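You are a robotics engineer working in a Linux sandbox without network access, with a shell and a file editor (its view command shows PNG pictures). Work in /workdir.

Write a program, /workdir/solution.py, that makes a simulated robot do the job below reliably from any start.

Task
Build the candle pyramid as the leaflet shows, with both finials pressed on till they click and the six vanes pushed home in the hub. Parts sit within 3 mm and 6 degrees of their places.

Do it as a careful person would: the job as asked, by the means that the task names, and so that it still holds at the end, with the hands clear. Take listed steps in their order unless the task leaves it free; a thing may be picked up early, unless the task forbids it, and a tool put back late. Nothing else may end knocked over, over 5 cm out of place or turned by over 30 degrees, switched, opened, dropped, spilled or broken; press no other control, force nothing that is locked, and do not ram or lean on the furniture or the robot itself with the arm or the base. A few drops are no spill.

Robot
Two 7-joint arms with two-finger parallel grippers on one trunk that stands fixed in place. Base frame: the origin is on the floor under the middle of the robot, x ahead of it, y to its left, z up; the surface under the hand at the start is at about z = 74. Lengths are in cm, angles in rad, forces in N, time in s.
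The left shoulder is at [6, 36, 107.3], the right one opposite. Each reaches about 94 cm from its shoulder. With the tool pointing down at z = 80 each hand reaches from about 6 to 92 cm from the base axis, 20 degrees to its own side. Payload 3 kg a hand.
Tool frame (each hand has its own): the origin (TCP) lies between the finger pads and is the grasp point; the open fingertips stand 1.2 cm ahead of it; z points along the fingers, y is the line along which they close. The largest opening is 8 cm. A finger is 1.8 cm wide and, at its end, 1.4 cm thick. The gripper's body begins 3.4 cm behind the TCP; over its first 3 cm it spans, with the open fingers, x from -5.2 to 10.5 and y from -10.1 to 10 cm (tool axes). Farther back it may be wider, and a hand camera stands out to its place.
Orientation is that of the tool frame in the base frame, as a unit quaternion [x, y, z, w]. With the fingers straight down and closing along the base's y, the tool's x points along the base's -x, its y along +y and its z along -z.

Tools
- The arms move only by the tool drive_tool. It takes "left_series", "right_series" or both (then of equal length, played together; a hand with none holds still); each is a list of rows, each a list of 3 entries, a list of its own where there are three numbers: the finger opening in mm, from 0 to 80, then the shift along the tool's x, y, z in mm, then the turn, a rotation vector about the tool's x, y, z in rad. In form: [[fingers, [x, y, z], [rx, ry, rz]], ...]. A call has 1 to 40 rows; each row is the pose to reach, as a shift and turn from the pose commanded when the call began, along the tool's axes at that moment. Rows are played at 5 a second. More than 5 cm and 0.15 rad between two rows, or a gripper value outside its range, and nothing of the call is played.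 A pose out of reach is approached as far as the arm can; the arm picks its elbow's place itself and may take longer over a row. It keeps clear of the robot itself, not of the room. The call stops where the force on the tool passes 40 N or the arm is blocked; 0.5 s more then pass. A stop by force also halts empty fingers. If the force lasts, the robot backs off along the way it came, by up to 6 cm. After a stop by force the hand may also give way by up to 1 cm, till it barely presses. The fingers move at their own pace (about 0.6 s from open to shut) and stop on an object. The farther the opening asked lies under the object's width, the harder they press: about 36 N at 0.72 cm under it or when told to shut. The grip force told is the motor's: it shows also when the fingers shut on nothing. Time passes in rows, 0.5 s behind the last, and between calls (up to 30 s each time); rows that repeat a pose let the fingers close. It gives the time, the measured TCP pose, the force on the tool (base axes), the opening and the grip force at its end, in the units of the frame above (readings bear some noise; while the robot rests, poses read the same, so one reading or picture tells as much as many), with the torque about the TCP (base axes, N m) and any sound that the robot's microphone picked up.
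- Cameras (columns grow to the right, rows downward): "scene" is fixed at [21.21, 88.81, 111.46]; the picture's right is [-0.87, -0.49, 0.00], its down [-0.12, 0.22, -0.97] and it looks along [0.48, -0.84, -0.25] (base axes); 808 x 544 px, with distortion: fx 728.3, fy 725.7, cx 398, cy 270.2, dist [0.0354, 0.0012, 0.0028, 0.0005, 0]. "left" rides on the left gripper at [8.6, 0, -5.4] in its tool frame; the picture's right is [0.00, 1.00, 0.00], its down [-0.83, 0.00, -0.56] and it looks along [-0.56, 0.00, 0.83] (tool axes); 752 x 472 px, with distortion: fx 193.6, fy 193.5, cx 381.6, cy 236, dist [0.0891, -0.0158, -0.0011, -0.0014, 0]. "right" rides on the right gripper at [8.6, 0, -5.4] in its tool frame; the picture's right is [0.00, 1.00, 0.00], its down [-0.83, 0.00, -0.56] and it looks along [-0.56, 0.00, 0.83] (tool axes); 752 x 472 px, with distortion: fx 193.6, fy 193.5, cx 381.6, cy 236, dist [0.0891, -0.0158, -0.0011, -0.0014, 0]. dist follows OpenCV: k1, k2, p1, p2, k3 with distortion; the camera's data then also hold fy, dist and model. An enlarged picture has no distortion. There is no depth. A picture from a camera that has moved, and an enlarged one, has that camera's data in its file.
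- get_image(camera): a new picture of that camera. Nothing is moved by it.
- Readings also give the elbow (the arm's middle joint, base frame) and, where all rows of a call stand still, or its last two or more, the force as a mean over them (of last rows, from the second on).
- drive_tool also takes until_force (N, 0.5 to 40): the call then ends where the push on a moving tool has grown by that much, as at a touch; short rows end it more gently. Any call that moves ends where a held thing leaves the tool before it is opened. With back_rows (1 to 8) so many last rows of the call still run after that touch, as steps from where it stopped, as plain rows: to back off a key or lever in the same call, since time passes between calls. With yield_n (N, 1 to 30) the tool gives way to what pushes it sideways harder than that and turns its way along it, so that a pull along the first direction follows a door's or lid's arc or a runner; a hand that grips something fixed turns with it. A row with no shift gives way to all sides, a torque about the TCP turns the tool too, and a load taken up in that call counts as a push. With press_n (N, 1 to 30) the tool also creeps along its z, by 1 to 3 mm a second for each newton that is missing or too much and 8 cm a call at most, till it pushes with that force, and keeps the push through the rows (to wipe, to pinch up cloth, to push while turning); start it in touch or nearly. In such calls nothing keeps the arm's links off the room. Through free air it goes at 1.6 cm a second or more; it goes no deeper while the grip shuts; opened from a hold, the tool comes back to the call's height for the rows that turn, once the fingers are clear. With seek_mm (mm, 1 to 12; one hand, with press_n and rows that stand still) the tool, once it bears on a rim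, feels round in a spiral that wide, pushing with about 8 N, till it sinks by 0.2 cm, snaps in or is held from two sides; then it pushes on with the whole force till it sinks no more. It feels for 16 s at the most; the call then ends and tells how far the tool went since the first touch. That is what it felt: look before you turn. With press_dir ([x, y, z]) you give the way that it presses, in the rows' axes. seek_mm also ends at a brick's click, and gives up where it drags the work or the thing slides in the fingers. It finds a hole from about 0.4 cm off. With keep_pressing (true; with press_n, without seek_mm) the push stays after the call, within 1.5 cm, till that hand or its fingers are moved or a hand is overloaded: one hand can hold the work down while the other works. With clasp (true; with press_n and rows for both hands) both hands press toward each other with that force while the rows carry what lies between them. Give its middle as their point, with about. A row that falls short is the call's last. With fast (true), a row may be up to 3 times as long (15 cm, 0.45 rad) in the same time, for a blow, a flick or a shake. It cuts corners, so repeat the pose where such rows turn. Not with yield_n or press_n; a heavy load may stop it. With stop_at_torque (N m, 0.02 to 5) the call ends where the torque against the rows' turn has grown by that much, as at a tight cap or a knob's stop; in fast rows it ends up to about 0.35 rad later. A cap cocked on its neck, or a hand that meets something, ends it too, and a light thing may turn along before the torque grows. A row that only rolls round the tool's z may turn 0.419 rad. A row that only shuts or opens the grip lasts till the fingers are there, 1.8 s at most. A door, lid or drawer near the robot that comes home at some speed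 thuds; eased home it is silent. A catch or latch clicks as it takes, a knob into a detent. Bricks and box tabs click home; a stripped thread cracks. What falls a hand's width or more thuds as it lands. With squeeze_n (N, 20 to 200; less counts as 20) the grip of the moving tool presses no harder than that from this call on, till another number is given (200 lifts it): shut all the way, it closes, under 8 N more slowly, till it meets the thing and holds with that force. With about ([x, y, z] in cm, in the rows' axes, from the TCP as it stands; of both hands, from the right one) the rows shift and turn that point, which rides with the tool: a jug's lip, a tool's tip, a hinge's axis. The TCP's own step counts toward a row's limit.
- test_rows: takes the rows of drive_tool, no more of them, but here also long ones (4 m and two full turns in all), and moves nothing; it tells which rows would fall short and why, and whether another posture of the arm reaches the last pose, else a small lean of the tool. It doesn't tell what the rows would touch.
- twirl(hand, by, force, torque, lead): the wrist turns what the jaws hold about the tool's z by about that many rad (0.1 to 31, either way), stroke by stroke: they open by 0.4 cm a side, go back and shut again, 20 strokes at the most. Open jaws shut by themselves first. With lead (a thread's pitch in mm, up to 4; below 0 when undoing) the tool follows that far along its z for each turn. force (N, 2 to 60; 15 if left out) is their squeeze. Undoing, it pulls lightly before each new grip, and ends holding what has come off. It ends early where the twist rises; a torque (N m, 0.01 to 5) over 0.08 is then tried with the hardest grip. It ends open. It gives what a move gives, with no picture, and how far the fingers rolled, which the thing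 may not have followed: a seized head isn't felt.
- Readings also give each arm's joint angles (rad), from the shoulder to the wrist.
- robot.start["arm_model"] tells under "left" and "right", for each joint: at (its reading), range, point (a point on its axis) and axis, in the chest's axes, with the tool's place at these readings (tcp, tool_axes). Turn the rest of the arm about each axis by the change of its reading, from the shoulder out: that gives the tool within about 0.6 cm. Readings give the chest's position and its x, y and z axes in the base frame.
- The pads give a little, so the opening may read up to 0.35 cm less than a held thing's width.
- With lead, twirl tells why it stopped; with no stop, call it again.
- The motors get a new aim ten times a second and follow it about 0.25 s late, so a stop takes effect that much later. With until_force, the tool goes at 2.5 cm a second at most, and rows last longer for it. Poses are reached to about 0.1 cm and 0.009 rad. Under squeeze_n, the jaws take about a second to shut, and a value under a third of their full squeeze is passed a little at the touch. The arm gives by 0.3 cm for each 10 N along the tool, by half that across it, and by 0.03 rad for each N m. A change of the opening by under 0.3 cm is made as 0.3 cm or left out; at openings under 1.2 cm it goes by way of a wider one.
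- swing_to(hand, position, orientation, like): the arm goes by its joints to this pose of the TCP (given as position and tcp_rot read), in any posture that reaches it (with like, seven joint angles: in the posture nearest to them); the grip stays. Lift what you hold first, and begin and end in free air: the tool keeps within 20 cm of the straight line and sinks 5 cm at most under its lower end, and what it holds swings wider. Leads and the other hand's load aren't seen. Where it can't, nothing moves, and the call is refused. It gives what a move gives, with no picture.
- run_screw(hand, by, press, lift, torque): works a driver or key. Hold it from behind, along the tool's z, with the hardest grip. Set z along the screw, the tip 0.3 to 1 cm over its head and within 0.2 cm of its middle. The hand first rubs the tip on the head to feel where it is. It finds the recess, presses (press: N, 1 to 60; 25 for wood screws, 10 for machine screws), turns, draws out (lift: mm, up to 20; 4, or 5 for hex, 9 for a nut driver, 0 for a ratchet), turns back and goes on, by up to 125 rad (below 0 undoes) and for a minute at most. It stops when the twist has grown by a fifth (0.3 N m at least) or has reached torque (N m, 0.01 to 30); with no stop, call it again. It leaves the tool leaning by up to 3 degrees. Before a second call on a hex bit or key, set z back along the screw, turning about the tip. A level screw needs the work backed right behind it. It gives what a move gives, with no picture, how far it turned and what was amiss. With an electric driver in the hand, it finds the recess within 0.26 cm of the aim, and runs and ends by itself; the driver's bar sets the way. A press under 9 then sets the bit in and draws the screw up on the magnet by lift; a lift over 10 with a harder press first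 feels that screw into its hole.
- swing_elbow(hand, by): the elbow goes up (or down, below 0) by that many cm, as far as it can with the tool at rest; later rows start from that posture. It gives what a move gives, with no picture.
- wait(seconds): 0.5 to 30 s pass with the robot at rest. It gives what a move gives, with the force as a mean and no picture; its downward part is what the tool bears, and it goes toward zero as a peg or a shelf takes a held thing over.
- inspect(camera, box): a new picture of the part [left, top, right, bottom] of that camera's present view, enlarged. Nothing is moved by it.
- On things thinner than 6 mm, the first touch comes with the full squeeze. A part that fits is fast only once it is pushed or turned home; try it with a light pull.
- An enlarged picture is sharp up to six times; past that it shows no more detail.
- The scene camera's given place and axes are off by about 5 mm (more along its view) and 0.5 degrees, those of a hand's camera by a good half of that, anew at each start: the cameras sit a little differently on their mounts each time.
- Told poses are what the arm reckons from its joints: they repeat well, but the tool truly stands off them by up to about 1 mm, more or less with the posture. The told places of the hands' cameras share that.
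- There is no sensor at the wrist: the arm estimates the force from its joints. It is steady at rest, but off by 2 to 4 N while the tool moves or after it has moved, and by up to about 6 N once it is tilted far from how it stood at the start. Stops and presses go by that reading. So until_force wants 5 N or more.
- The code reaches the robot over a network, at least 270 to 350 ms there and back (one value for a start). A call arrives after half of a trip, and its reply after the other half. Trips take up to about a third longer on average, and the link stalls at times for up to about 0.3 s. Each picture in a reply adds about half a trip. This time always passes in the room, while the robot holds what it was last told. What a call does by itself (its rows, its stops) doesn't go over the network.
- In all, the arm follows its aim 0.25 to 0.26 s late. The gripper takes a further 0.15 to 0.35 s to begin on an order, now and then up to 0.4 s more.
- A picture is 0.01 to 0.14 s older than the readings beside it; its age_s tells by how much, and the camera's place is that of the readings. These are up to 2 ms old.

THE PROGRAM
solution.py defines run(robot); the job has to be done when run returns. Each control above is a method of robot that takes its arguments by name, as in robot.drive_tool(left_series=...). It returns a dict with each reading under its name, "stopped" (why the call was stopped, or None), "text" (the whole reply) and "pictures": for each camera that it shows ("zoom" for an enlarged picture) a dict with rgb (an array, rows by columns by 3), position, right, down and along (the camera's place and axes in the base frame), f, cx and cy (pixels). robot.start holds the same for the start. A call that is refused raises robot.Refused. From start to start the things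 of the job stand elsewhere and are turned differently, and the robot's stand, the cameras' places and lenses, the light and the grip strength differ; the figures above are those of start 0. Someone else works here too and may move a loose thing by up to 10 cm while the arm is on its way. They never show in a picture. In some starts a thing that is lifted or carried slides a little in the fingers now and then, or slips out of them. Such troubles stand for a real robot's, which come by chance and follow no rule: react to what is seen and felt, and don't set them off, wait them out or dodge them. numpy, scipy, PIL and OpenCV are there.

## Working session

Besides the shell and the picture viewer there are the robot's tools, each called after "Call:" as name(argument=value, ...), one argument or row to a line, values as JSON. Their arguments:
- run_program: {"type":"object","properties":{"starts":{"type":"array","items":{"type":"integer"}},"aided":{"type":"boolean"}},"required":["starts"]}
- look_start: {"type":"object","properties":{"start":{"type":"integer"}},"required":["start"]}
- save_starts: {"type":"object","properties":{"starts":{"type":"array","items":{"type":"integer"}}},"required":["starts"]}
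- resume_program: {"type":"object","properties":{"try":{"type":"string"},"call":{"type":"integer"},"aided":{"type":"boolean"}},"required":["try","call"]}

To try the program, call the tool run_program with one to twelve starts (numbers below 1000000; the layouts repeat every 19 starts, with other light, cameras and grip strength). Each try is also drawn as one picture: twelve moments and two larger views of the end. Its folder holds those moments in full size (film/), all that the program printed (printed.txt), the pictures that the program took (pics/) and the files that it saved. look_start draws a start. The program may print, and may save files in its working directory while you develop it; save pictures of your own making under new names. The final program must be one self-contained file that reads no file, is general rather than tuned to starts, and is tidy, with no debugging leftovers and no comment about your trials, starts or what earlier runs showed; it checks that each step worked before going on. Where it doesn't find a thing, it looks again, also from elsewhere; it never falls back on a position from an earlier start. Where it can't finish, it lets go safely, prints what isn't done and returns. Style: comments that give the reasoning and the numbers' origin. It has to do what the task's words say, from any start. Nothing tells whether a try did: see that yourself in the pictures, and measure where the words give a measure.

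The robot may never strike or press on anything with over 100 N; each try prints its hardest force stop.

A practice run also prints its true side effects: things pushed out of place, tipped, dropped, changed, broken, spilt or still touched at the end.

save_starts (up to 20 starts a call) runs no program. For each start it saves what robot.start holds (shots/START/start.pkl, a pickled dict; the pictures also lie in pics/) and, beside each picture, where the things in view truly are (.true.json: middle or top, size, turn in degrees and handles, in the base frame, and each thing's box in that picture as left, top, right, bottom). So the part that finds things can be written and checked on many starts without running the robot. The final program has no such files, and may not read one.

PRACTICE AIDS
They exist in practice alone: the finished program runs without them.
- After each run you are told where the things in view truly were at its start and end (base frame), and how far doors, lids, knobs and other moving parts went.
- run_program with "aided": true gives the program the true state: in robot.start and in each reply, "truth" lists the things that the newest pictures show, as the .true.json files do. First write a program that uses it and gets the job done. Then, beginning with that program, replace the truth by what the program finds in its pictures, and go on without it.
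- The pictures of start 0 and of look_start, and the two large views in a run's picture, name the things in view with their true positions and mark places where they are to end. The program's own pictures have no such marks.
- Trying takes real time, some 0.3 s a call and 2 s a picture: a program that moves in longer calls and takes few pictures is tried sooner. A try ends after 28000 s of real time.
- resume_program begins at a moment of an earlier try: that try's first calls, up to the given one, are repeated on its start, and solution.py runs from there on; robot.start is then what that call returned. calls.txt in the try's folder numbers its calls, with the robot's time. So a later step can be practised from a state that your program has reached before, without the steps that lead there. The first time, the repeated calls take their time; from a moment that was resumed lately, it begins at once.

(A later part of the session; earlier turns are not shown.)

```bash
cd /workdir; cat src/f_arm.py; sed -n 60,160p src/b_shape.py; cat devtail.py; cat tmp/ev.sh; ls runs/021_start3; nproc; free -g
```

```text
# ---------------------------------------------------------------- the arms' reach and bulk

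# Link lengths and joint ranges are those of robot.start["arm_model"]; the left arm counts its
# twisting joints the other way round.
SHOULDER = {hand: np.array([6, 36 * SIDE[hand], 107.3]) for hand in HANDS}
UPPER_ARM, FOREARM, WRIST = np.array([(8.25, 0, 31.6), (-8.25, 0, 38.4), (-8.8, 0, 20.7)])
SIGNS = {"left": np.array([-1, 1, -1, 1, -1, 1, -1]), "right": np.ones(7)}
LOWEST = np.array([-2.86, -1.727, -2.86, 0.105, -2.86, -0.575, -3.647])
HIGHEST = np.array([2.86, 1.727, 2.86, 3.036, 2.86, 3.124, 2.076])


def bend(a):
    c, s, o = np.cos(a), np.sin(a), 0 * a
    return np.stack([c, o, s, o, o + 1, o, -s, o, c], -1).reshape(np.shape(a) + (3, 3))


def twist(a):
    c, s, o = np.cos(a), np.sin(a), 0 * a
    return np.stack([c, -s, o, s, c, o, o, o, o + 1], -1).reshape(np.shape(a) + (3, 3))


def chain(hand, joints):
    """Elbow, wrist, and the tool's place and axes, for joint angles (rad)."""
    q = np.moveaxis(joints * SIGNS[hand], -1, 0)
    axes = twist(q[0]) @ bend(q[1]) @ twist(q[2])
    elbow = SHOULDER[hand] + axes @ UPPER_ARM
    axes = axes @ bend(q[3])
    wrist = elbow + axes @ FOREARM
    axes = axes @ twist(q[4]) @ bend(q[5])
    return elbow, wrist, wrist + axes @ WRIST, axes @ twist(q[6])


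def postures(hand, tool):
    """Joint angles that reach a pose: the last joint is tried in steps, the others follow from it."""
    q7 = np.linspace(LOWEST[6], HIGHEST[6], 240) * SIGNS[hand][6]
    axes6 = tool[:3, :3] @ twist(-q7)
    reach = tool[:3, 3] - SHOULDER[hand] - axes6 @ WRIST
    a, b, found = norm(UPPER_ARM), norm(FOREARM), []
    with np.errstate(invalid="ignore"):  # what is out of reach becomes NaN, and drops out below
        q4 = np.arccos((norm(reach) ** 2 - a * a - b * b) / (2 * a * b)) + np.radians(angle(UPPER_ARM, FOREARM))
        reach4, reach6 = bend(-q4) @ UPPER_ARM + FOREARM, np.einsum("nji,nj->ni", axes6, reach)
        either_way = np.arccos(reach4[:, 2] / np.hypot(reach6[:, 0], reach6[:, 2]))
    for way in (1, -1):
        q6 = (np.arctan2(-reach6[:, 0], reach6[:, 2]) + way * either_way + 1.5) % (2 * np.pi) - 1.5
        axes5 = axes6 @ bend(-q6)
        reach5 = np.einsum("nji,nj->ni", axes5, reach) / reach4[:, :1]
        q5 = np.arctan2(-reach5[:, 1], reach5[:, 0])
        axes3 = axes5 @ twist(-q5) @ bend(-q4)
        for s in (1, -1):
            q1 = np.arctan2(s * axes3[:, 1, 2], s * axes3[:, 0, 2])
            q3 = np.arctan2(s * axes3[:, 2, 1], -s * axes3[:, 2, 0])
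            found.append(np.c_[q1, s * np.arccos(axes3[:, 2, 2].clip(-1, 1)), q3, q4, q5, q6, q7])
    joints = np.vstack(found) * SIGNS[hand]
    return joints[((joints > LOWEST + 0.06) & (joints < HIGHEST - 0.06)).all(1)]


def strain(hand, joints):
    """How awkward postures are: a low or stretched elbow, twisted links, joints near their ends."""
    ends = np.minimum(joints - LOWEST, HIGHEST - joints)
    return (0.12 * (140 - chain(hand, joints)[0][..., 2]) + 0.4 * abs(joints[..., [0, 2, 4]]).sum(-1)
            + 30 * ((0.45 - ends).clip(0) ** 2).sum(-1) + 30 * (0.9 - joints[..., 3]).clip(0) ** 2)


def nearest(hand, tool, joints, within=np.inf):
    """The posture for a pose that is next to the given one, if there is one within so many rad."""
    found = postures(hand, tool)
    apart = norm(found - joints)
    return found[apart.argmin()] if len(found) and apart.min() < within else None


def segment_distance(points, start, end):
    share = ((points - start) @ (end - start) / max(norm(end - start) ** 2, 1e-9)).clip(0, 1)
    return norm(points - start - share[:, None] * (end - start))


def limbs(hand, joints):
    """Upper arm, forearm and wrist as (start, end, radius)."""
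    elbow, wrist, place, axes = chain(hand, joints)
    return [(SHOULDER[hand], elbow, 8), (elbow, wrist, 7), (wrist, place - 20.7 * axes[:, 2], 5.5)]


class Gripper:
    """A hand as boxes with rounded edges, measured in side views from the other hand."""

    # Ranges along the tool's x, y and z, and the radius added all round.
    FINGER = np.array([(-0.9, 0.9, 0, 1.45, -0.55, 1.2, 0), (-1.05, 1.05, 0.8, 2.1, -1.4, -0.55, 0),
                       (-1.05, 1.05, 0.9, 2.65, -3.4, -1.4, 0)])
    BODY = np.array([(-2.1, 2.1, -10.1, 10.1, -6, -3.35, 0), (-5.2, -2, -2, 2, -7.8, -4, 0),
                     (-2.7, 2.7, -9.6, 9.6, -14.5, -6.5, 0.5), (0, 0, 0, 0, -22, -13, 4.6),
                     (3, 7, 0, 0, -9, -7.2, 0.7), (9.2, 9.2, 0, 0, -6.3, -6.3, 2)])
    WANTED = np.r_[[0.12] * 6, 0.3, 0.3, 0.5, 0.7, 0.4, 0.4]  # least room round each box

    def __init__(self, pose, gap):
        finger = self.FINGER + (0, 0, gap / 2, gap / 2, 0, 0, 0)
        boxes = np.vstack([finger, finger * (1, 1, -1, -1, 1, 1, 1), self.BODY])
        self.pose, self.radii = pose, boxes[:, 6]
        self.centres = (boxes[:, 0:6:2] + boxes[:, 1:6:2]) / 2
        self.halves = abs(boxes[:, 0:6:2] - self.centres)

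    def room(self, points):
        """By how much the nearest point is farther off than wanted."""
        local = apply(inverse(self.pose), points)
        local = local[(abs(local - (3, 0, -12)) < (13, 15, 19)).all(1)]
        outside = abs(local[:, None] - self.centres) - self.halves
        distance = norm(outside.clip(0)) + outside.max(-1).clip(None, 0)
        return (distance - self.radii - self.WANTED).min(initial=5)

    def room_along(self, direction):
        """The least coordinate along a direction that the hand takes up, with the room it wants."""
        extent = self.halves @ abs(direction @ self.pose[:3, :3]) + self.radii + self.WANTED
        return (apply(self.pose, self.centres) @ direction - extent).min()

    def hides(self, points, eye):
        """Which points the fingers or the palm hide."""
        points, eye = (apply(inverse(self.pose), p) for p in (points, eye))
        ray = (eye - points + 1e-9)[:, None]
        a, b = ((self.centres[:8] + s * self.halves[:8] - points[:, None]) / ray for s in (1, -1))
        return (np.minimum(a, b).max(2).clip(0) < np.maximum(a, b).min(2).clip(None, 1)).any(1)

    @property
    def skin(self):
        points = []
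        for centre, half, radius in zip(self.centres, self.halves, self.radii):
            grid = np.array(list(itertools.product(
                *(np.linspace(-h, h, int(2.5 * h) + 2) for h in half + radius))))
            grid = grid[np.isclose(abs(grid), half + radius).any(1)]
            core = grid.clip(-half, half)
            points.append(centre + core + radius * unit(grid - core))
        return apply(self.pose, np.vstack(points))


def arm_skin(hand, joints):
    ball = unit([p for p in itertools.product(range(-2, 3), repeat=3) if max(map(abs, p)) == 2])
    return np.vstack([centre + radius * ball for start, end, radius in limbs(hand, joints)
                      for centre in np.linspace(start, end, 9)])


class Obstacles:
    """What an arm has to keep clear of: points on things, the table, and the walls at its edges."""

    SILL = 6.5  # a window sill juts out this far from the wall on the right

    def __init__(self, points, table):
        self.points = np.vstack([np.zeros((1, 3))] + points)
        self.coarse = self.points[thinned(self.points, 1.5)]
        self.planes = [(Z, TABLE), (-X, -table[1, 0]), (Y, table[0, 1] + self.SILL)]
        self.tree = cKDTree(self.points)

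    def hand_room(self, tool, gap):
        gripper = Gripper(tool, gap)
        near = self.points[norm(self.points - apply(tool, -8 * Z)) < 20]
        return min(gripper.room(near), *(gripper.room_along(n) - d for n, d in self.planes))

    def arm_room(self, hand, joints):
        """Like hand_room; an arm wants 1.5 cm, as its elbow wanders a little by itself."""
        room = []
        for start, end, radius in limbs(hand, joints):
            room.append(segment_distance(self.coarse, start, end).min() - radius)
            room += [end @ n - d - radius for n, d in self.planes]
        return min(room) - 1.5

    def load_room(self, skin):
        return min(self.tree.query(skin[::len(skin) // 250 + 1], distance_upper_bound=6)[0].min(),
                   *((skin @ n).min() - d for n, d in self.planes))

    def posture(self, hand, tool, also=()):
        """(cost, joints) of the easiest free posture for a pose; it has to lead on to these others."""
        found = postures(hand, tool)
        if len(found):
            found = found[np.argsort(strain(hand, found))]
            found = found[thinned(found, 0.25)][:8]
        best = np.inf, None
        for joints in found:
            cost = strain(hand, joints)
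            if cost > best[0]:
                break
            onward = [nearest(hand, pose, joints, 0.9) for pose in also]
            if all(q is not None for q in onward):
                room = self.arm_room(hand, joints)
                cost = max(strain(hand, q) for q in onward + [joints]) + max(4 - room, 0)
                if room > 0 and cost < best[0]:
                    best = cost, joints
        return best
        back = inverse(self.place)
        points, ray = apply(back, points), apply(back, eye) - apply(back, points)
        ray[ray == 0] = 1e-9
        a, b = (self.low - points) / ray, (self.high - points) / ray
        enter, leave = np.minimum(a, b).max(1).clip(0), np.maximum(a, b).min(1).clip(None, 1)
        hidden = enter < leave
        steps = np.linspace(enter[hidden], leave[hidden], 40, axis=1)[..., None]
        hidden[hidden] = self.holds(points[hidden, None] + steps * ray[hidden, None], -0.03).any(1)
        return hidden


def slab(outline, bottom, top, y=0.0):
    """A flat piece that lies along x."""
    return Solid(outline, frame((0, y, (bottom + top) / 2), np.c_[Y, Z, X]), top - bottom)


def block(length, width, height, x=0.0):
    return slab([(x - length / 2, width / 2), (x + length / 2, width / 2)], 0, height)


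def circle(centre, radius):
    """The rim of a hole that opens upward, as (corners, normal)."""
    around = np.linspace(0, 2 * np.pi, 25)[:, None]
    return centre + radius * (np.cos(around) * X + np.sin(around) * Y), Z


class Model:
    """Solids and marks (lines on their faces) of one kind of thing."""

    def __init__(self, name, colour, solids, marks=(), spacing=0.1, period=0):
        self.name, self.colour, self.solids, self.marks = name, colour, solids, marks
        self.spacing = spacing
        self.period = period  # it looks the same again after this turn about z; 0: after any
        self.round = not any(solid.thickness for solid in solids)
        edges = [solid.edges() for solid in solids]
        edges += [[line[:-1], line[1:]] + [np.tile(normal, (len(line) - 1, 1))] * 2
                  for line, normal in marks]
        start, end, left, right = (np.vstack(column) for column in zip(*edges))
        mark = np.arange(len(start)) >= sum(len(e[0]) for e in edges[:len(solids)])
        counts = np.ceil(norm(end - start) / spacing).astype(int)
        edge = np.repeat(np.arange(len(start)), counts)
        share = np.concatenate([(np.arange(n) + 0.5) / n for n in counts if n])
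        self.points = start[edge] + share[:, None] * (end - start)[edge]
        self.tangents, self.mark = unit(end - start)[edge], mark[edge]
        self.left, self.right = left[edge], right[edge]
        # Faces that meet at over 45 degrees differ enough in shade to show a line between them.
        self.crease = (self.left * self.right).sum(1) < 0.7
        if solids:
            skin, normals = (np.vstack(c) for c in zip(*(s.skin(2 * spacing) for s in solids)))
            keep = thinned(skin, 3 * spacing)
            self.skin, self.normals = skin[keep], normals[keep]
            self.middle = (skin.min(0) + skin.max(0)) / 2
            self.radius = norm(skin - self.middle).max()

    def holds(self, points, margin=0.0):
        return np.any([s.holds(apply(inverse(s.place), points), margin) for s in self.solids], 0)

    def lines(self, eye):
        """Indices of the edge points that can show from the eye: outline, creases and marks."""
        sight = unit(eye - self.points)
        left, right = (self.left * sight).sum(1), (self.right * sight).sum(1)
        return np.flatnonzero((left * right < 0) | (left > 0) & self.crease | (left > 0.2) & self.mark)


class Thing:
    """A model at a pose in the base frame."""

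    def __init__(self, model, pose):
        self.model, self.pose = model, pose
        self.seat = None  # the thing it has been fitted to
        self.sure = True  # False while only wide pictures speak for it, and not beyond doubt
        self.clicked = False

    @property
    def middle(self):
        return apply(self.pose, self.model.middle)

    @property
    def skin(self):
        return apply(self.pose, self.model.skin)

    def hides(self, points, eye):
        ray = unit(points - eye)
        offset = self.middle - eye
        hidden = norm(np.cross(ray, offset)) < self.model.radius
        if hidden.any():
            back = inverse(self.pose)
            local = apply(back, points[hidden])
            hidden[hidden] = np.any([s.hides(local, apply(back, eye)) for s in self.model.solids], 0)
        return hidden


def united(thing, riders):
    """A thing and those fitted to it, as one."""
    model, back = thing.model, inverse(thing.pose)
    if riders:
        solids = [Solid(s.outline, back @ rider.pose @ s.place, s.thickness)
                  for rider in riders for s in rider.model.solids]
        model = Model(model.name, model.colour, model.solids + solids, model.marks, model.spacing, 360)
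    return Thing(model, thing.pose)



import pickle as _pk, time as _tm, traceback as _tb
np.set_printoptions(precision=2, suppress=True, linewidth=220)
_B = []; _N = [0]; _LOG = open("dev.txt", "w"); _T0 = _tm.time()
_i0 = Arms.__init__
def _init(self, robot): _i0(self, robot); _B.append(self)
Arms.__init__ = _init
def _state(b):
    ix = lambda t: b.things.index(t) if t in b.things else None
    return dict(things=[(t.model.name, t.pose, ix(t.seat)) for t in b.things], table=b.table, mount=b.mount, reckoned=b.reckoned, opening=b.opening,
                load={h: (ix(t), g) for h, (t, g) in b.load.items()}, readings={k: v for k, v in b.readings.items() if k not in ("pictures", "truth", "arm_model")},
                more=dict(tint=b.tint, balks=b.balks, sited=b.sited, surveys=b.surveys, vacated=b.vacated))
def note(kind, *a):
    if kind in ("drift", "merit"): return
    b = _B[-1]; out = []
    if kind in ("look", "load", "seat", "gauge"):
        part, views, seen, share = a[:4]; _N[0] += 1
        ref = a[4] if len(a) > 4 else part.pose if kind == "gauge" else frame(part.pose[:3, 3])
        ch = inverse(ref) @ seen.pose @ inverse(part.pose) @ ref; d = difference(np.eye(4), ch)
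        out = [f"#{_N[0]}", part.model.name, f"{share:.2f}", d[:3], np.degrees(d[3:]).round(1)]
        v = views[0]; im = v.rgb[..., ::-1].copy()
        P, n, uv, c = v.match(seen, 0.06, [s for s in b.screens() if s is not part and norm(s.middle - seen.middle) > .3 and (getattr(s, 'seat', None) is not part or seen.model is part.model)])
        for q in np.round(v.project(apply(seen.pose, P))[0]).astype(int): cv2.circle(im, (int(q[0]), int(q[1])), 1, (0, 255, 0), -1)
        cv2.putText(im, f"{_N[0]} {kind} {part.model.name} {share:.2f}", (5, 25), 0, .8, (0, 0, 255), 2)
        cv2.imwrite(f"o{_N[0]:03d}.jpg", im, [1, 75])
        if share < .72 or kind == "gauge" and len(views) == 1:
            _pk.dump(dict(kind=kind, state=_state(b), part=(part.model.name, part.pose), seen=seen.pose,
                      views=[dict(jpg=cv2.imencode(".jpg", v.rgb, [1, 98])[1], f=v.f, cx=v.centre[0], cy=v.centre[1], pose=v.pose, hands=[(g.pose, 2*g.centres[0,1]-1.45) for g in v.hands]) for v in views]), open(f"o{_N[0]:03d}.pkl", "wb"))
    elif kind == "plan":
        p = a[0]; grip = p.grip
        out = [p.part.model.name, p.part.middle.round(1), f"{p.cost:.1f}", f"cpu{_tm.process_time():.0f}", p.hand, grip[:3, 3], f"pitch {np.degrees(np.arctan2(grip[2,0], -grip[2,2])):.0f}", p.offside or "", "" if p.place.seat else f"-> {p.place.pose[:2, 3].round()}"]
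    else:
        for x in a:
            if isinstance(x, dict) and "text" in x:
                extra = [l[:90] for l in x["text"].split("\n") if l and not l.startswith(("left_", "right_", "chest", "time", "left joints", "right joints", "stops so far", "stopped in"))]
                out += [x["stopped"] and x["stopped"][:75], np.array(x["left_ft_force"]).round(), np.array(x["right_ft_force"]).round(), *extra]
            elif isinstance(x, np.ndarray) and x.shape == (6,): out += [x[:3], np.degrees(x[3:]).round(1)]
            elif isinstance(x, float): out.append(f"{x:.2f}")
            else: out.append(x)
    print(f"{b.readings['time']:.0f}", kind, *out, file=_LOG, flush=True)
_c0 = Arms.call
def _call(self, name, **k):
    try: r = _c0(self, name, **k)
    except self.robot.Refused as e: note("REFUSED", name, str(e)[:120]); raise
    if r.get("heard"): note("HEARD", r["heard"])
    if name != "inspect" and "press_n" not in k and (r["stopped"] or max(norm(np.array(r[h + "_ft_force"])) for h in HANDS) > 13):
        note("STOP" if r["stopped"] else "FORCE", name, "<".join(f.name for f in _tb.extract_stack()[-2:-7:-1]), r)
    return r
Arms.call = _call
class _Out(Exception): pass
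_h0 = Obstacles.hand_room
def _hr(self, *a):
    if _tm.time() - _T0 > 4200 or _tm.process_time() > 1100: raise _Out("dev watchdog")
    return _h0(self, *a)
Obstacles.hand_room = _hr
_s0 = Builder.step
def _step(self):
    _pk.dump(_state(self), open(f"state_{self.readings['time']:.1f}.pkl", "wb")); return _s0(self)
Builder.step = _step
_run = run
def run(robot):
    try: _run(robot)
    except Exception: print(_tb.format_exc()[-900:])
    note("end", _tm.time() - _T0, _tm.process_time()); _pk.dump(_state(_B[-1]), open("state_end.pkl", "wb"))
# events of a run without the routine lines
grep -v -E "^[0-9]+ (seat|load|miss|gap|look|gauge|down|press|short|lay|calibrate|plan|align|HEARD snap|FORCE drive_tool drive<press)" runs/$1/dev.txt | cut -c1-${2:-150} | awk '{k=$0; sub(/^[0-9]+ /,"",k); if (seen[k]++<1) print}'
calls.txt
dev.txt
film
film.png
pics
printed.txt
solution.py
2
               total        used        free      shared  buff/cache   available
Mem:               3           0           3           0           0           3
Swap:              0           0           0
```

```bash
cd /workdir; awk '$1>=990 && $1<=1075' runs/020_start1/dev.txt | cut -c1-170 | head -70
```

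```text
990 short -0.03
994 seat #189 turntable 1.00 [-0.   -0.02 -0.02] [ 0.  -0.  -0.2]
994 gauge #190 hub 0.84 [-0.01 -0.03  0.04] [ 0.1 -0.   1.8]
994 plan vane [ 68.3 -13.   75.3] 9.5 cpu193 right [ 5.68 -0.    0.67] pitch -25  
1000 look #191 vane 0.99 [-0.06 -0.01  0.  ] [-0.1 -0.   0. ]
1006 gap 2.70 2.80 32.90
1007 load #192 vane 0.88 [-0.03  0.   -0.05] [-0.  -0.   0.1]
1020 seat #193 hub 0.79 [ 0.04 -0.03  0.02] [-0.1 -0.2  0.2]
1020 load #194 vane 0.95 [ 0.01 -0.    0.  ] [0. 0. 0.]
1020 miss [-1.76  0.01 -0.03] [-0.1  0.2  0. ]
1021 seat #195 hub 0.81 [ 0.  0. -0.] [ 0.  -0.  -1.1]
1021 load #196 vane 0.94 [ 0.  0. -0.] [ 0. -0. -0.]
1021 miss [-0.   -0.02  0.06] [-0.3 -0.4 -0.9]
1024 seat #197 hub 0.81 [ 0.26 -0.41  0.04] [ 1.8  1.2 -3. ]
1024 load #198 vane 0.93 [ 0.01  0.   -0.01] [ 0.1  0.  -0. ]
1024 short 1.40 [ 1.4   0.02 -0.14] [0.5 3.9 1.7]
1026 seat #199 hub 0.87 [-0.23  0.34 -0.05] [-0.2 -0.2  0.5]
1026 load #200 vane 0.94 [-0.  0.  0.] [-0. -0.  0.]
1026 miss [-0.2  -0.08 -0.11] [0.2 1.  0.5]
1028 seat #201 hub 0.79 [-0.03  0.06  0.02] [ 0.1  0.1 -0.7]
1028 load #202 vane 0.95 [-0.01 -0.    0.01] [-0.  0.  0.]
1028 miss [0.   0.   0.04] [ 0.1 -0.3 -0.7]
1030 seat #203 hub 0.73 [ 0.01 -0.21  0.1 ] [0.7 0.1 2.9]
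1030 load #204 vane 0.94 [ 0.01  0.   -0.01] [ 0.  0. -0.]
1030 short 1.02 [ 1.02 -0.3  -0.02] [-0.  -0.3 -2.9]
1033 seat #205 hub 0.97 [ 0.82 -1.4  -0.08] [  0.9   2.2 -26.3]
1033 load #206 vane 0.96 [-0.01 -0.    0.01] [ 0. -0. -0.]
1033 short 1.11 [ 1.11  0.92 -0.81] [ 3.4 14.5 21.2]
1036 seat #207 hub 0.92 [-0.39  0.77 -0.06] [ -1.5  -0.3 -18.2]
1036 load #208 vane 0.95 [-0. -0.  0.] [-0.1 -0.  -0. ]
1036 miss [ 0.06 -0.61  0.13] [ -3.9  -7.8 -16.3]
1038 seat #209 hub 0.98 [-0.02  0.01  0.05] [-0.  -0.  -0.1]
1038 load #210 vane 0.99 [ 0.   -0.01 -0.  ] [-0.2  0.   0.1]
1038 miss [-0.03  0.04 -0.07] [ 0.  -0.2 -0.4]
1040 seat #211 hub 0.96 [ 0.    0.   -0.01] [ 0. -0.  0.]
1040 load #212 vane 0.98 [ 0. -0. -0.] [-0.1 -0.  -0. ]
1040 miss [-0.01  0.   -0.05] [ 0.2  0.  -0.1]
1042 seat #213 hub 0.97 [ 0.01 -0.02  0.03] [-0.8 -0.1  0.1]
1042 load #214 vane 0.97 [ 0.28  0.   -0.12] [ 0.   0.2 -0. ]
1042 short 1.08 [ 1.08  0.03 -0.03] [ 0.4 -0.6  0. ]
1045 seat #215 hub 0.95 [-0.07 -0.22 -0.01] [-1.7  0.5  0.6]
1045 load #216 vane 0.96 [ 0.02  0.   -0.01] [ 0.1  0.  -0. ]
1045 short -0.02 [-0.02  0.   -0.02] [-0.1 -2.2  0.3]
1049 seat #217 hub 0.95 [ 0.08  0.21 -0.01] [-3.5 -0.3  1.8]
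1049 gauge #218 vane 0.99 [0.06 0.05 0.05] [-0.3  2.4 -3.4]
1062 seat #219 base 0.90 [ 0.59 -0.74  0.09] [-0.  -0.   0.2]
1062 gauge #220 turntable 0.81 [0.01 0.02 0.07] [ 0.1 -0.1 -0.2]
1062 gauge #221 tree 0.89 [ 0.12 -0.1   0.  ] [ 0.5 -0.2  0. ]
1062 gauge #222 tree 0.89 [ 0.11 -0.11  0.01] [-0.3  0.1 -0. ]
1062 gauge #223 tree 0.92 [ 0.02 -0.15  0.  ] [ 0.6  0.1 -0. ]
1062 gauge #224 candle 0.91 [-0.03  0.02 -0.01] [ 0.1 -0.1 -0. ]
1062 gauge #225 candle 0.94 [-0.02 -0.02 -0.02] [-0.4 -0.4  0. ]
1062 gauge #226 candle 0.93 [ 0.    0.   -0.03] [-0.2  0.1  0. ]
1062 gauge #227 candle 0.91 [ 0.    0.02 -0.01] [-0.2  0.2 -0. ]
1062 gauge #228 post 0.95 [ 0.01 -0.04  0.04] [ 0.2 -0.1 -0. ]
1062 gauge #229 post 0.90 [ 0.01 -0.04 -0.06] [-0.1 -0.   0. ]
1062 gauge #230 crossbar 0.88 [-0.    0.03  0.01] [ 2.6 -0.   0. ]
1062 gauge #231 finial 0.89 [-0.    0.01  0.16] [ 0.2  0.3 -0. ]
1062 gauge #232 finial 0.95 [ 0.03 -0.06  0.1 ] [-0.5  0.1 -0. ]
1062 gauge #233 vane 0.14 [-0.22 -0.03  0.05] [1.2 0.4 0.2]
```

```bash
cd /workdir; awk '$1>=940 && $1<=994' runs/020_start1/dev.txt | cut -c1-150 | tail -24; cat > tmp/mont.py <<'E'
import sys, cv2, numpy as np
run = sys.argv[1]; ims = [cv2.resize(cv2.imread(f"/workdir/runs/{run}/o{int(n):03d}.jpg"), (620, 389), interpolation=cv2.INTER_AREA) for n in sys.argv[2:]]
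while len(ims) % 2: ims.append(np.zeros_like(ims[0]))
cv2.imwrite("/workdir/tmp/m.jpg", np.vstack([np.hstack(ims[i:i+2]) for i in range(0, len(ims), 2)]))
E
python3 tmp/mont.py 020_start1 190 193 195 211
```

```text
975 seat #177 turntable 0.97 [ 0. -0.  0.] [ 0.  -0.3 -0.1]
975 load #178 hub 0.85 [-0. -0.  0.] [-0.  0.  0.]
975 miss [0.03 0.16 0.04] [-0.4  0.4 -0.1]
977 seat #179 turntable 1.00 [-0.01 -0.    0.01] [ 0.  -0.2 -0.1]
977 load #180 hub 0.84 [ 0.  0. -0.] [ 0.  -0.  -0.1]
977 miss [ 0.08  0.04 -0.04] [-0.1  0.1 -0.3]
978 seat #181 turntable 0.98 [ 0.01  0.03 -0.03] [ 0.1 -0.5  0.4]
978 load #182 hub 0.84 [-0.  0.  0.] [ 0. -0. -0.]
978 miss [ 0.03  0.16 -0.02] [-0.5  0.4  0.6]
980 seat #183 turntable 0.97 [ 0.   -0.01  0.01] [-0.   0.2 -0. ]
980 load #184 hub 0.84 [ 0. -0. -0.] [ 0.  0. -0.]
980 miss [-0.04 -0.07  0.04] [ 0.3 -0.1  0. ]
982 seat #185 turntable 0.97 [-0.01  0.    0.01] [-0.1  0.6 -0.1]
982 load #186 hub 0.84 [-0. -0.  0.] [-0. -0. -0.]
982 miss [-0.08 -0.19  0.02] [ 0.3 -0.4 -0.1]
984 seat #187 turntable 0.96 [0.   0.01 0.01] [ 0.  -0.2  0.1]
984 load #188 hub 0.84 [ 0. -0. -0.] [-0.  -0.  -0.1]
984 miss [0.03 0.05 0.02] [ 0.   0.1 -0.1]
987 down 0.00 None [-1. -1. -2.] [-1. -1. -0.]
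989 press 8 {} None [-1. -1. -2.] [-2.  0.  9.]
990 short -0.03
994 seat #189 turntable 1.00 [-0.   -0.02 -0.02] [ 0.  -0.  -0.2]
994 gauge #190 hub 0.84 [-0.01 -0.03  0.04] [ 0.1 -0.   1.8]
994 plan vane [ 68.3 -13.   75.3] 9.5 cpu193 right [ 5.68 -0.    0.67] pitch -25  
```

View /workdir/tmp/m.jpg

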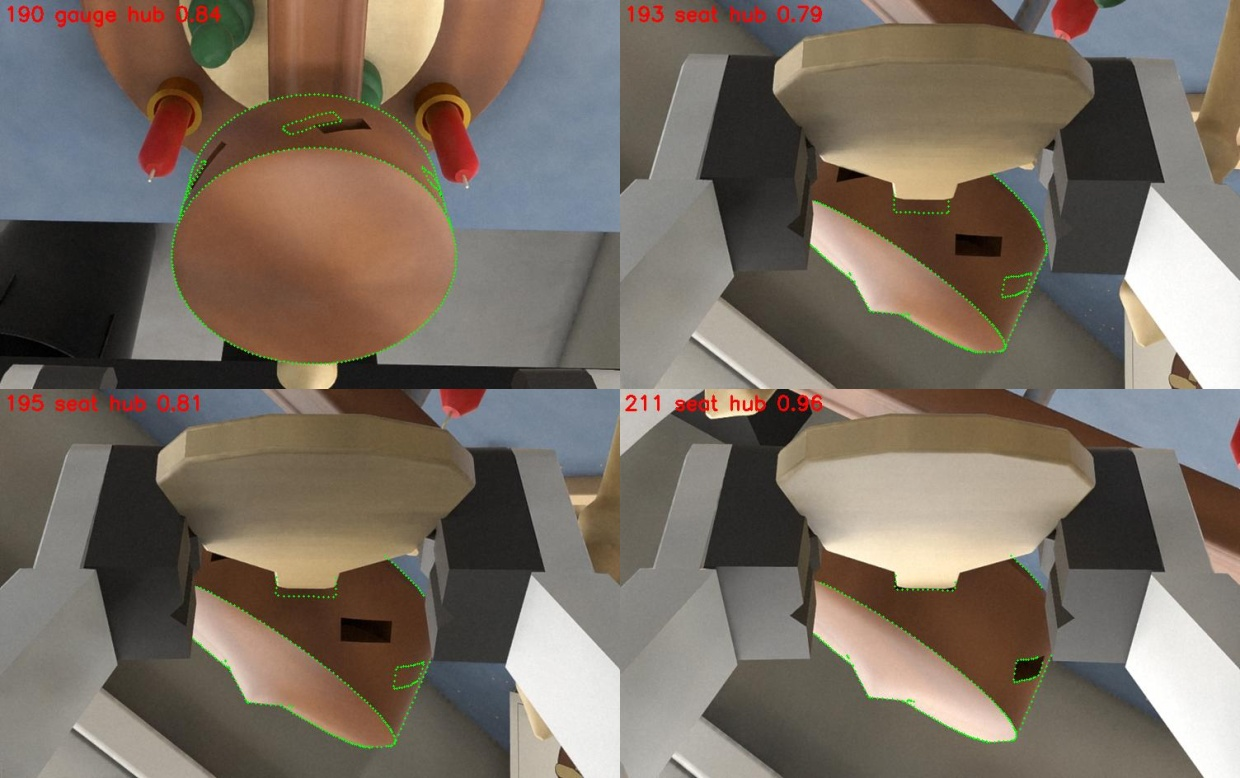

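```bash
cd /workdir; grep -n "hub" runs/020_start1/dev.txt | cut -c1-150 | head -14; grep -h "hub" runs/020_start[2-9]/dev.txt | grep -E " (load|gauge|look) " | awk '{print $1,$2,$3,$5}' | tr '\n' ';' | cut -c1-1800
```

```text
7:104 look #5 hub 0.86 [ 0.12 -0.04  0.01] [-0.1  0.1  0.2]
300:943 plan hub [ 77.6 -14.6  75.5] 4.3 cpu190 right [-0.  -0.   2.1] pitch -0  
301:960 look #173 hub 0.87 [ 0.02  0.01 -0.03] [-0.1 -0.1  3.2]
303:967 load #174 hub 0.79 [ 0.01 -0.   -0.  ] [ 0.  -0.2 -0.2]
305:973 load #176 hub 0.85 [ 0.03 -0.    0.25] [-0.1 -0.1 -0.3]
308:975 load #178 hub 0.85 [-0. -0.  0.] [-0.  0.  0.]
311:977 load #180 hub 0.84 [ 0.  0. -0.] [ 0.  -0.  -0.1]
314:978 load #182 hub 0.84 [-0.  0.  0.] [ 0. -0. -0.]
317:980 load #184 hub 0.84 [ 0. -0. -0.] [ 0.  0. -0.]
320:982 load #186 hub 0.84 [-0. -0.  0.] [-0. -0. -0.]
323:984 load #188 hub 0.84 [ 0. -0. -0.] [-0.  -0.  -0.1]
329:994 gauge #190 hub 0.84 [-0.01 -0.03  0.04] [ 0.1 -0.   1.8]
334:1020 seat #193 hub 0.79 [ 0.04 -0.03  0.02] [-0.1 -0.2  0.2]
337:1021 seat #195 hub 0.81 [ 0.  0. -0.] [ 0.  -0.  -1.1]
130 look #7 0.94;765 look #148 0.96;772 load #149 0.85;776 load #151 0.82;778 load #153 0.80;788 gauge #155 0.93;905 gauge #201 0.96;1032 gauge #257 0.94;1264 gauge #340 0.79;1303 gauge #363 0.80;1397 gauge #383 0.81;1466 gauge #404 0.80;1572 gauge #426 0.81;1641 gauge #447 0.79;1710 gauge #468 0.80;673 look #138 0.99;680 load #139 0.96;684 load #141 0.97;686 load #143 0.95;696 gauge #145 0.94;782 gauge #190 0.98;721 look #143 0.99;728 load #144 0.94;733 load #146 0.98;734 load #148 0.99;744 gauge #150 0.98;990 gauge #251 0.80;809 look #149 0.98;816 load #150 0.93;819 load #152 0.93;821 load #154 0.93;823 load #156 0.93;833 gauge #158 0.93;1092 gauge #257 0.82;97 look #4 0.98;875 look #162 1.00;881 load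 #163 0.19;946 gauge #178 0.09;975 look #193 1.00;982 load #194 0.96;988 load #196 0.97;990 load #198 0.95;1000 gauge #200 0.91;717 look #145 1.00;724 load #146 0.95;728 load #148 0.94;730 load #150 0.96;740 gauge #152 0.97;1003 gauge #258 0.81;1070 gauge #278 0.86;1139 gauge #297 0.87;1202 gauge #316 0.85;1269 gauge #335 0.87;706 look #145 0.84;714 load #146 0.83;718 load #148 0.84;720 load #150 0.82;730 gauge #152 0.79;1036 gauge #283 0.88;1126 gauge #313 0.80;
```

```bash
cd /workdir; python3 tmp/mont.py 020_start1 173 174; cp tmp/m.jpg tmp/m1.jpg; python3 tmp/mont.py 020_start9 145 146;  cp tmp/m.jpg tmp/m2.jpg; python3 tmp/mont.py 020_start2 148 149; python3 -c "
import cv2,numpy as np
cv2.imwrite('tmp/m.jpg',np.vstack([cv2.imread(f'tmp/{n}.jpg') for n in ('m1','m2','m')]))"
```

```text
(no output)
```

View /workdir/tmp/m.jpg

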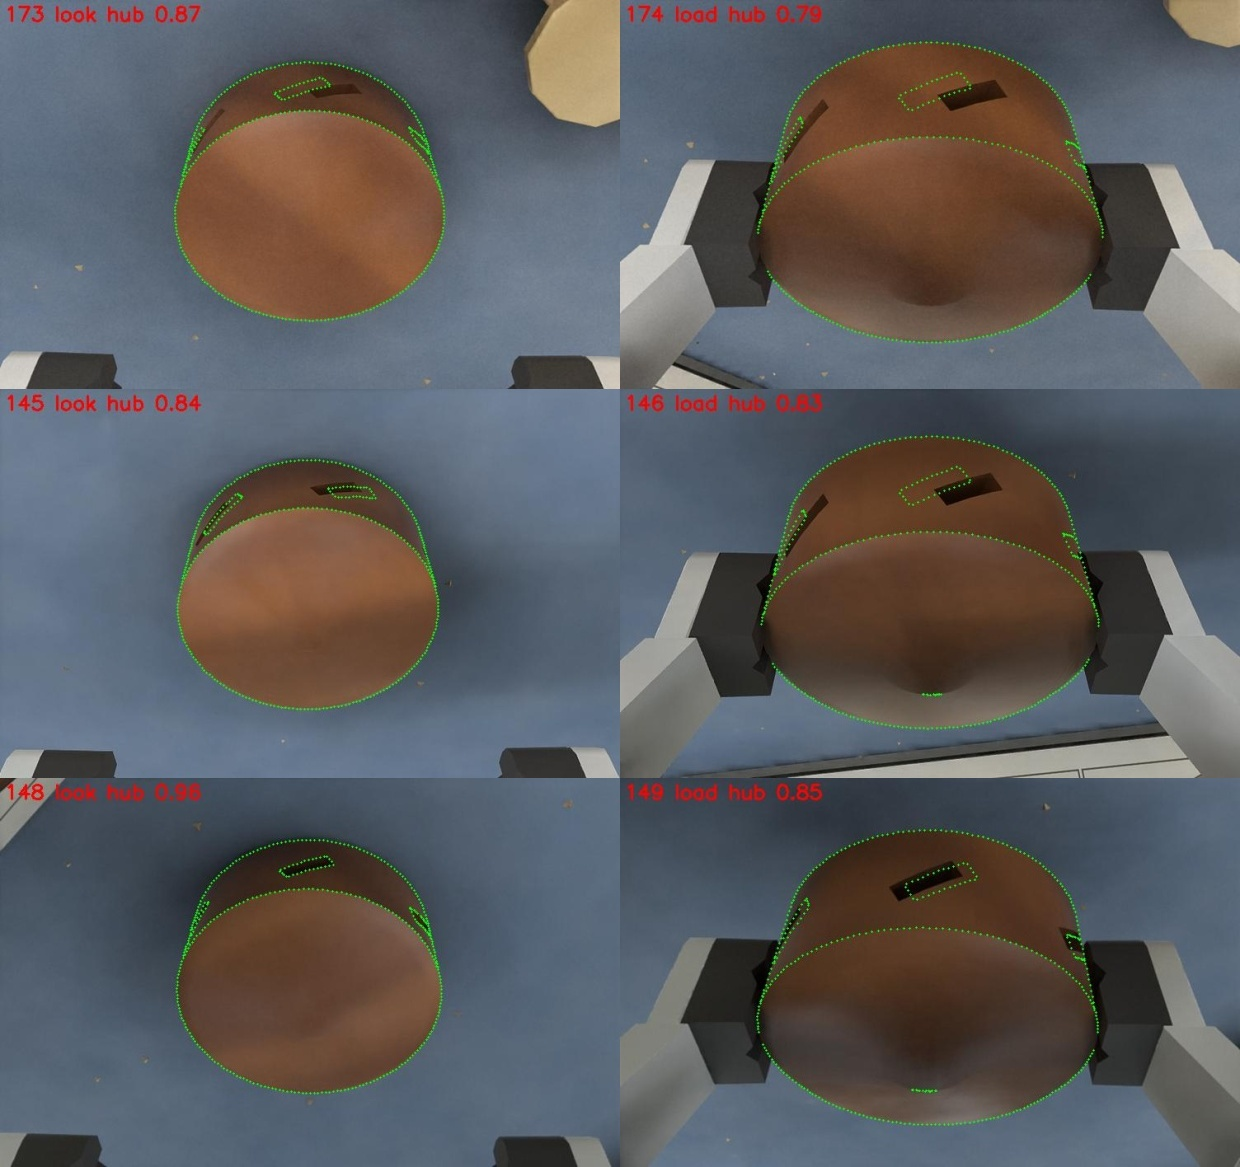

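```bash
cd /workdir; for s in 4 5 7 9 2; do grep -E "seat #[0-9]+ hub" runs/020_start$s/dev.txt | awk '{printf "%s ",$5}' | cut -c1-330; echo; done; bash tmp/ev.sh 020_start8 170 | head -30; grep -n crossbar runs/020_start8/dev.txt | cut -c1-140 | head -30
```

```text
0.88 0.96 0.96 0.98 0.98 0.91 0.92 0.89 0.95 0.93 0.90 0.93 0.94 0.94 0.95 0.96 0.96 0.95 0.96 0.96 0.95 0.96 0.92 0.94 0.97 0.98 0.89 0.93 0.94 0.95 0.95 0.87 0.93 0.85 0.94 0.93 0.88 0.86 

0.97 0.95 0.95 0.87 0.98 0.96 0.95 0.95 0.97 0.92 0.96 0.89 0.97 0.96 0.95 0.96 0.94 0.94 0.95 0.98 0.93 0.93 0.94 0.96 0.96 0.97 0.98 0.94 0.95 0.97 0.97 0.93 0.89 0.92 0.95 0.75 0.75 

0.97 0.96 0.98 0.96 0.97 0.92 0.91 0.92 0.91 0.89 0.88 0.93 0.80 0.94 0.94 0.93 0.92 0.94 0.88 0.93 0.85 0.97 0.94 0.96 0.98 0.88 0.97 0.94 0.97 0.96 0.92 0.98 0.97 0.93 0.92 0.95 0.97 0.97 0.94 0.83 0.80 

0.83 0.91 0.83 0.90 0.89 0.87 0.88 0.91 0.85 0.87 0.86 0.91 0.90 0.90 0.87 0.90 0.89 0.77 0.93 0.95 0.96 0.95 0.94 0.89 0.97 0.96 0.99 0.96 0.98 0.96 0.94 0.97 0.97 0.94 0.94 0.91 0.93 0.97 0.96 0.97 0.93 0.96 0.95 0.94 0.94 0.96 0.96 0.98 0.96 0.91 

0.98 0.96 0.98 0.94 0.99 0.97 0.96 0.93 0.96 0.92 0.89 0.94 0.80 0.33 0.98 0.97 0.96 0.99 0.97 0.97 0.95 0.95 0.97 0.88 0.96 0.97 0.96 0.76 0.95 0.95 0.95 0.97 0.90 0.97 0.96 0.86 0.95 0.96 0.83 0.91 0.93 0.95 0.91 0.95 0.97 0.92 0.95 0.94 0.94 0.93 0.97 0.97 0.97 0.97 0.94 0.97 0.90 0.91 0.92 0.92 0.92 0.88 0.95 0.94 0.93 

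106 survey []
532 SETBACK the crossbar is not as it was in the fingers
600 STOP drive_tool drive<push_in<insert<bring<step stopped in row 15 (left hand): the force on the tool changed by as much as  [-1.  1.  1.] [ 0. -1.  1.]
618 STOP drive_tool drive<push_in<insert<bring<step stopped in row 19 (left hand): the force on the tool changed by as much as  [-1.  0.  2.] [ 0. -2. -0.]
654 STOP drive_tool drive<push_in<insert<bring<step stopped in row 19 (left hand): the force on the tool changed by as much as  [-2.  2.  3.] [-1. -2. -0.]
674 SETBACK the crossbar does not go in
730 SETBACK the crossbar has not stayed where it was put
791 survey [('crossbar', 1)]
791 SETBACK no crossbar is to be seen
1563 end 1532.38 253.96
178:496 plan crossbar [79.2 -2.1 74.7] 12.5 cpu76 left [ 4.88 -0.    1.34] pitch -15 -1.3 
179:519 look #98 crossbar 0.86 [-0.02 -0.14 -0.04] [-0.1  1.  -0.1]
181:526 load #99 crossbar 0.55 [-0.97  0.02  0.5 ] [-0.2 -1.1 -0.1]
183:532 load #101 crossbar 0.42 [0.06 0.01 0.  ] [ 0.1 -0.2 -0.1]
184:532 SETBACK the crossbar is not as it was in the fingers
198:582 load #114 crossbar 0.50 [0.82 0.06 0.29] [-1.  25.5  3.8]
201:585 load #116 crossbar 0.53 [ 0.    0.01 -0.15] [ 0.2 -2.   0.2]
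204:586 load #118 crossbar 0.58 [ 0.49 -0.01 -0.33] [ 0.1  0.1 -0.9]
207:588 load #120 crossbar 0.61 [-0.08  0.01  0.06] [ 0.2 -0.1  0.3]
210:590 load #122 crossbar 0.59 [ 0.11 -0.01 -0.08] [-0.2  0.3 -0.5]
213:592 load #124 crossbar 0.57 [-0.16  0.01  0.11] [ 0.3 -0.2  0.7]
216:594 load #126 crossbar 0.59 [ 0.14 -0.01 -0.11] [-0.2  0.2 -0.5]
223:605 load #128 crossbar 0.52 [-0.02  0.02  0.07] [-0.1  0.2  1.2]
226:607 load #130 crossbar 0.57 [ 0.1  -0.03 -0.06] [-0.7 -0.  -1.3]
229:609 load #132 crossbar 0.55 [-0.37 -0.    0.38] [-0.4  0.6  1.4]
232:611 load #134 crossbar 0.58 [ 0.16 -0.02 -0.13] [-0.3 -0.1 -0.6]
235:613 load #136 crossbar 0.51 [-0.05  0.01  0.04] [-0.2  0.1  0.7]
242:639 load #138 crossbar 0.55 [-0.01 -0.    0.03] [-0.5 -0.   0.1]
245:641 load #140 crossbar 0.59 [ 0.04 -0.01 -0.02] [-0.8  0.   0.2]
248:642 load #142 crossbar 0.51 [-0.08  0.01  0.05] [ 0.1 -0.   0.6]
251:644 load #144 crossbar 0.50 [ 0.04 -0.01 -0.03] [-0.5  0.  -0.3]
254:646 load #146 crossbar 0.49 [-0.07  0.01  0.05] [ 0.1 -0.   0.3]
257:648 load #148 crossbar 0.47 [-0.03  0.    0.02] [ 0.   0.  -0.1]
263:674 SETBACK the crossbar does not go in
276:724 load #160 crossbar 0.32 [ 0.03  0.   -0.08] [ 0.2 -0.9  0. ]
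278:730 look #161 crossbar 0.24 [-0.03 -0.23  0.  ] [0.3 0.2 0.4]
279:730 SETBACK the crossbar has not stayed where it was put
291:791 gauge #173 crossbar 0.15 [-0.03  0.    0.01] [ 0.6  0.4 -0.3]
292:791 survey [('crossbar', 1)]
293:791 SETBACK no crossbar is to be seen
```

```bash
cd /workdir; python3 tmp/mont.py 020_start8 98 99 101 120; sed -n 180p runs/020_start8/dev.txt
```

```text
525 gap 2.13 2.16 35.80
```

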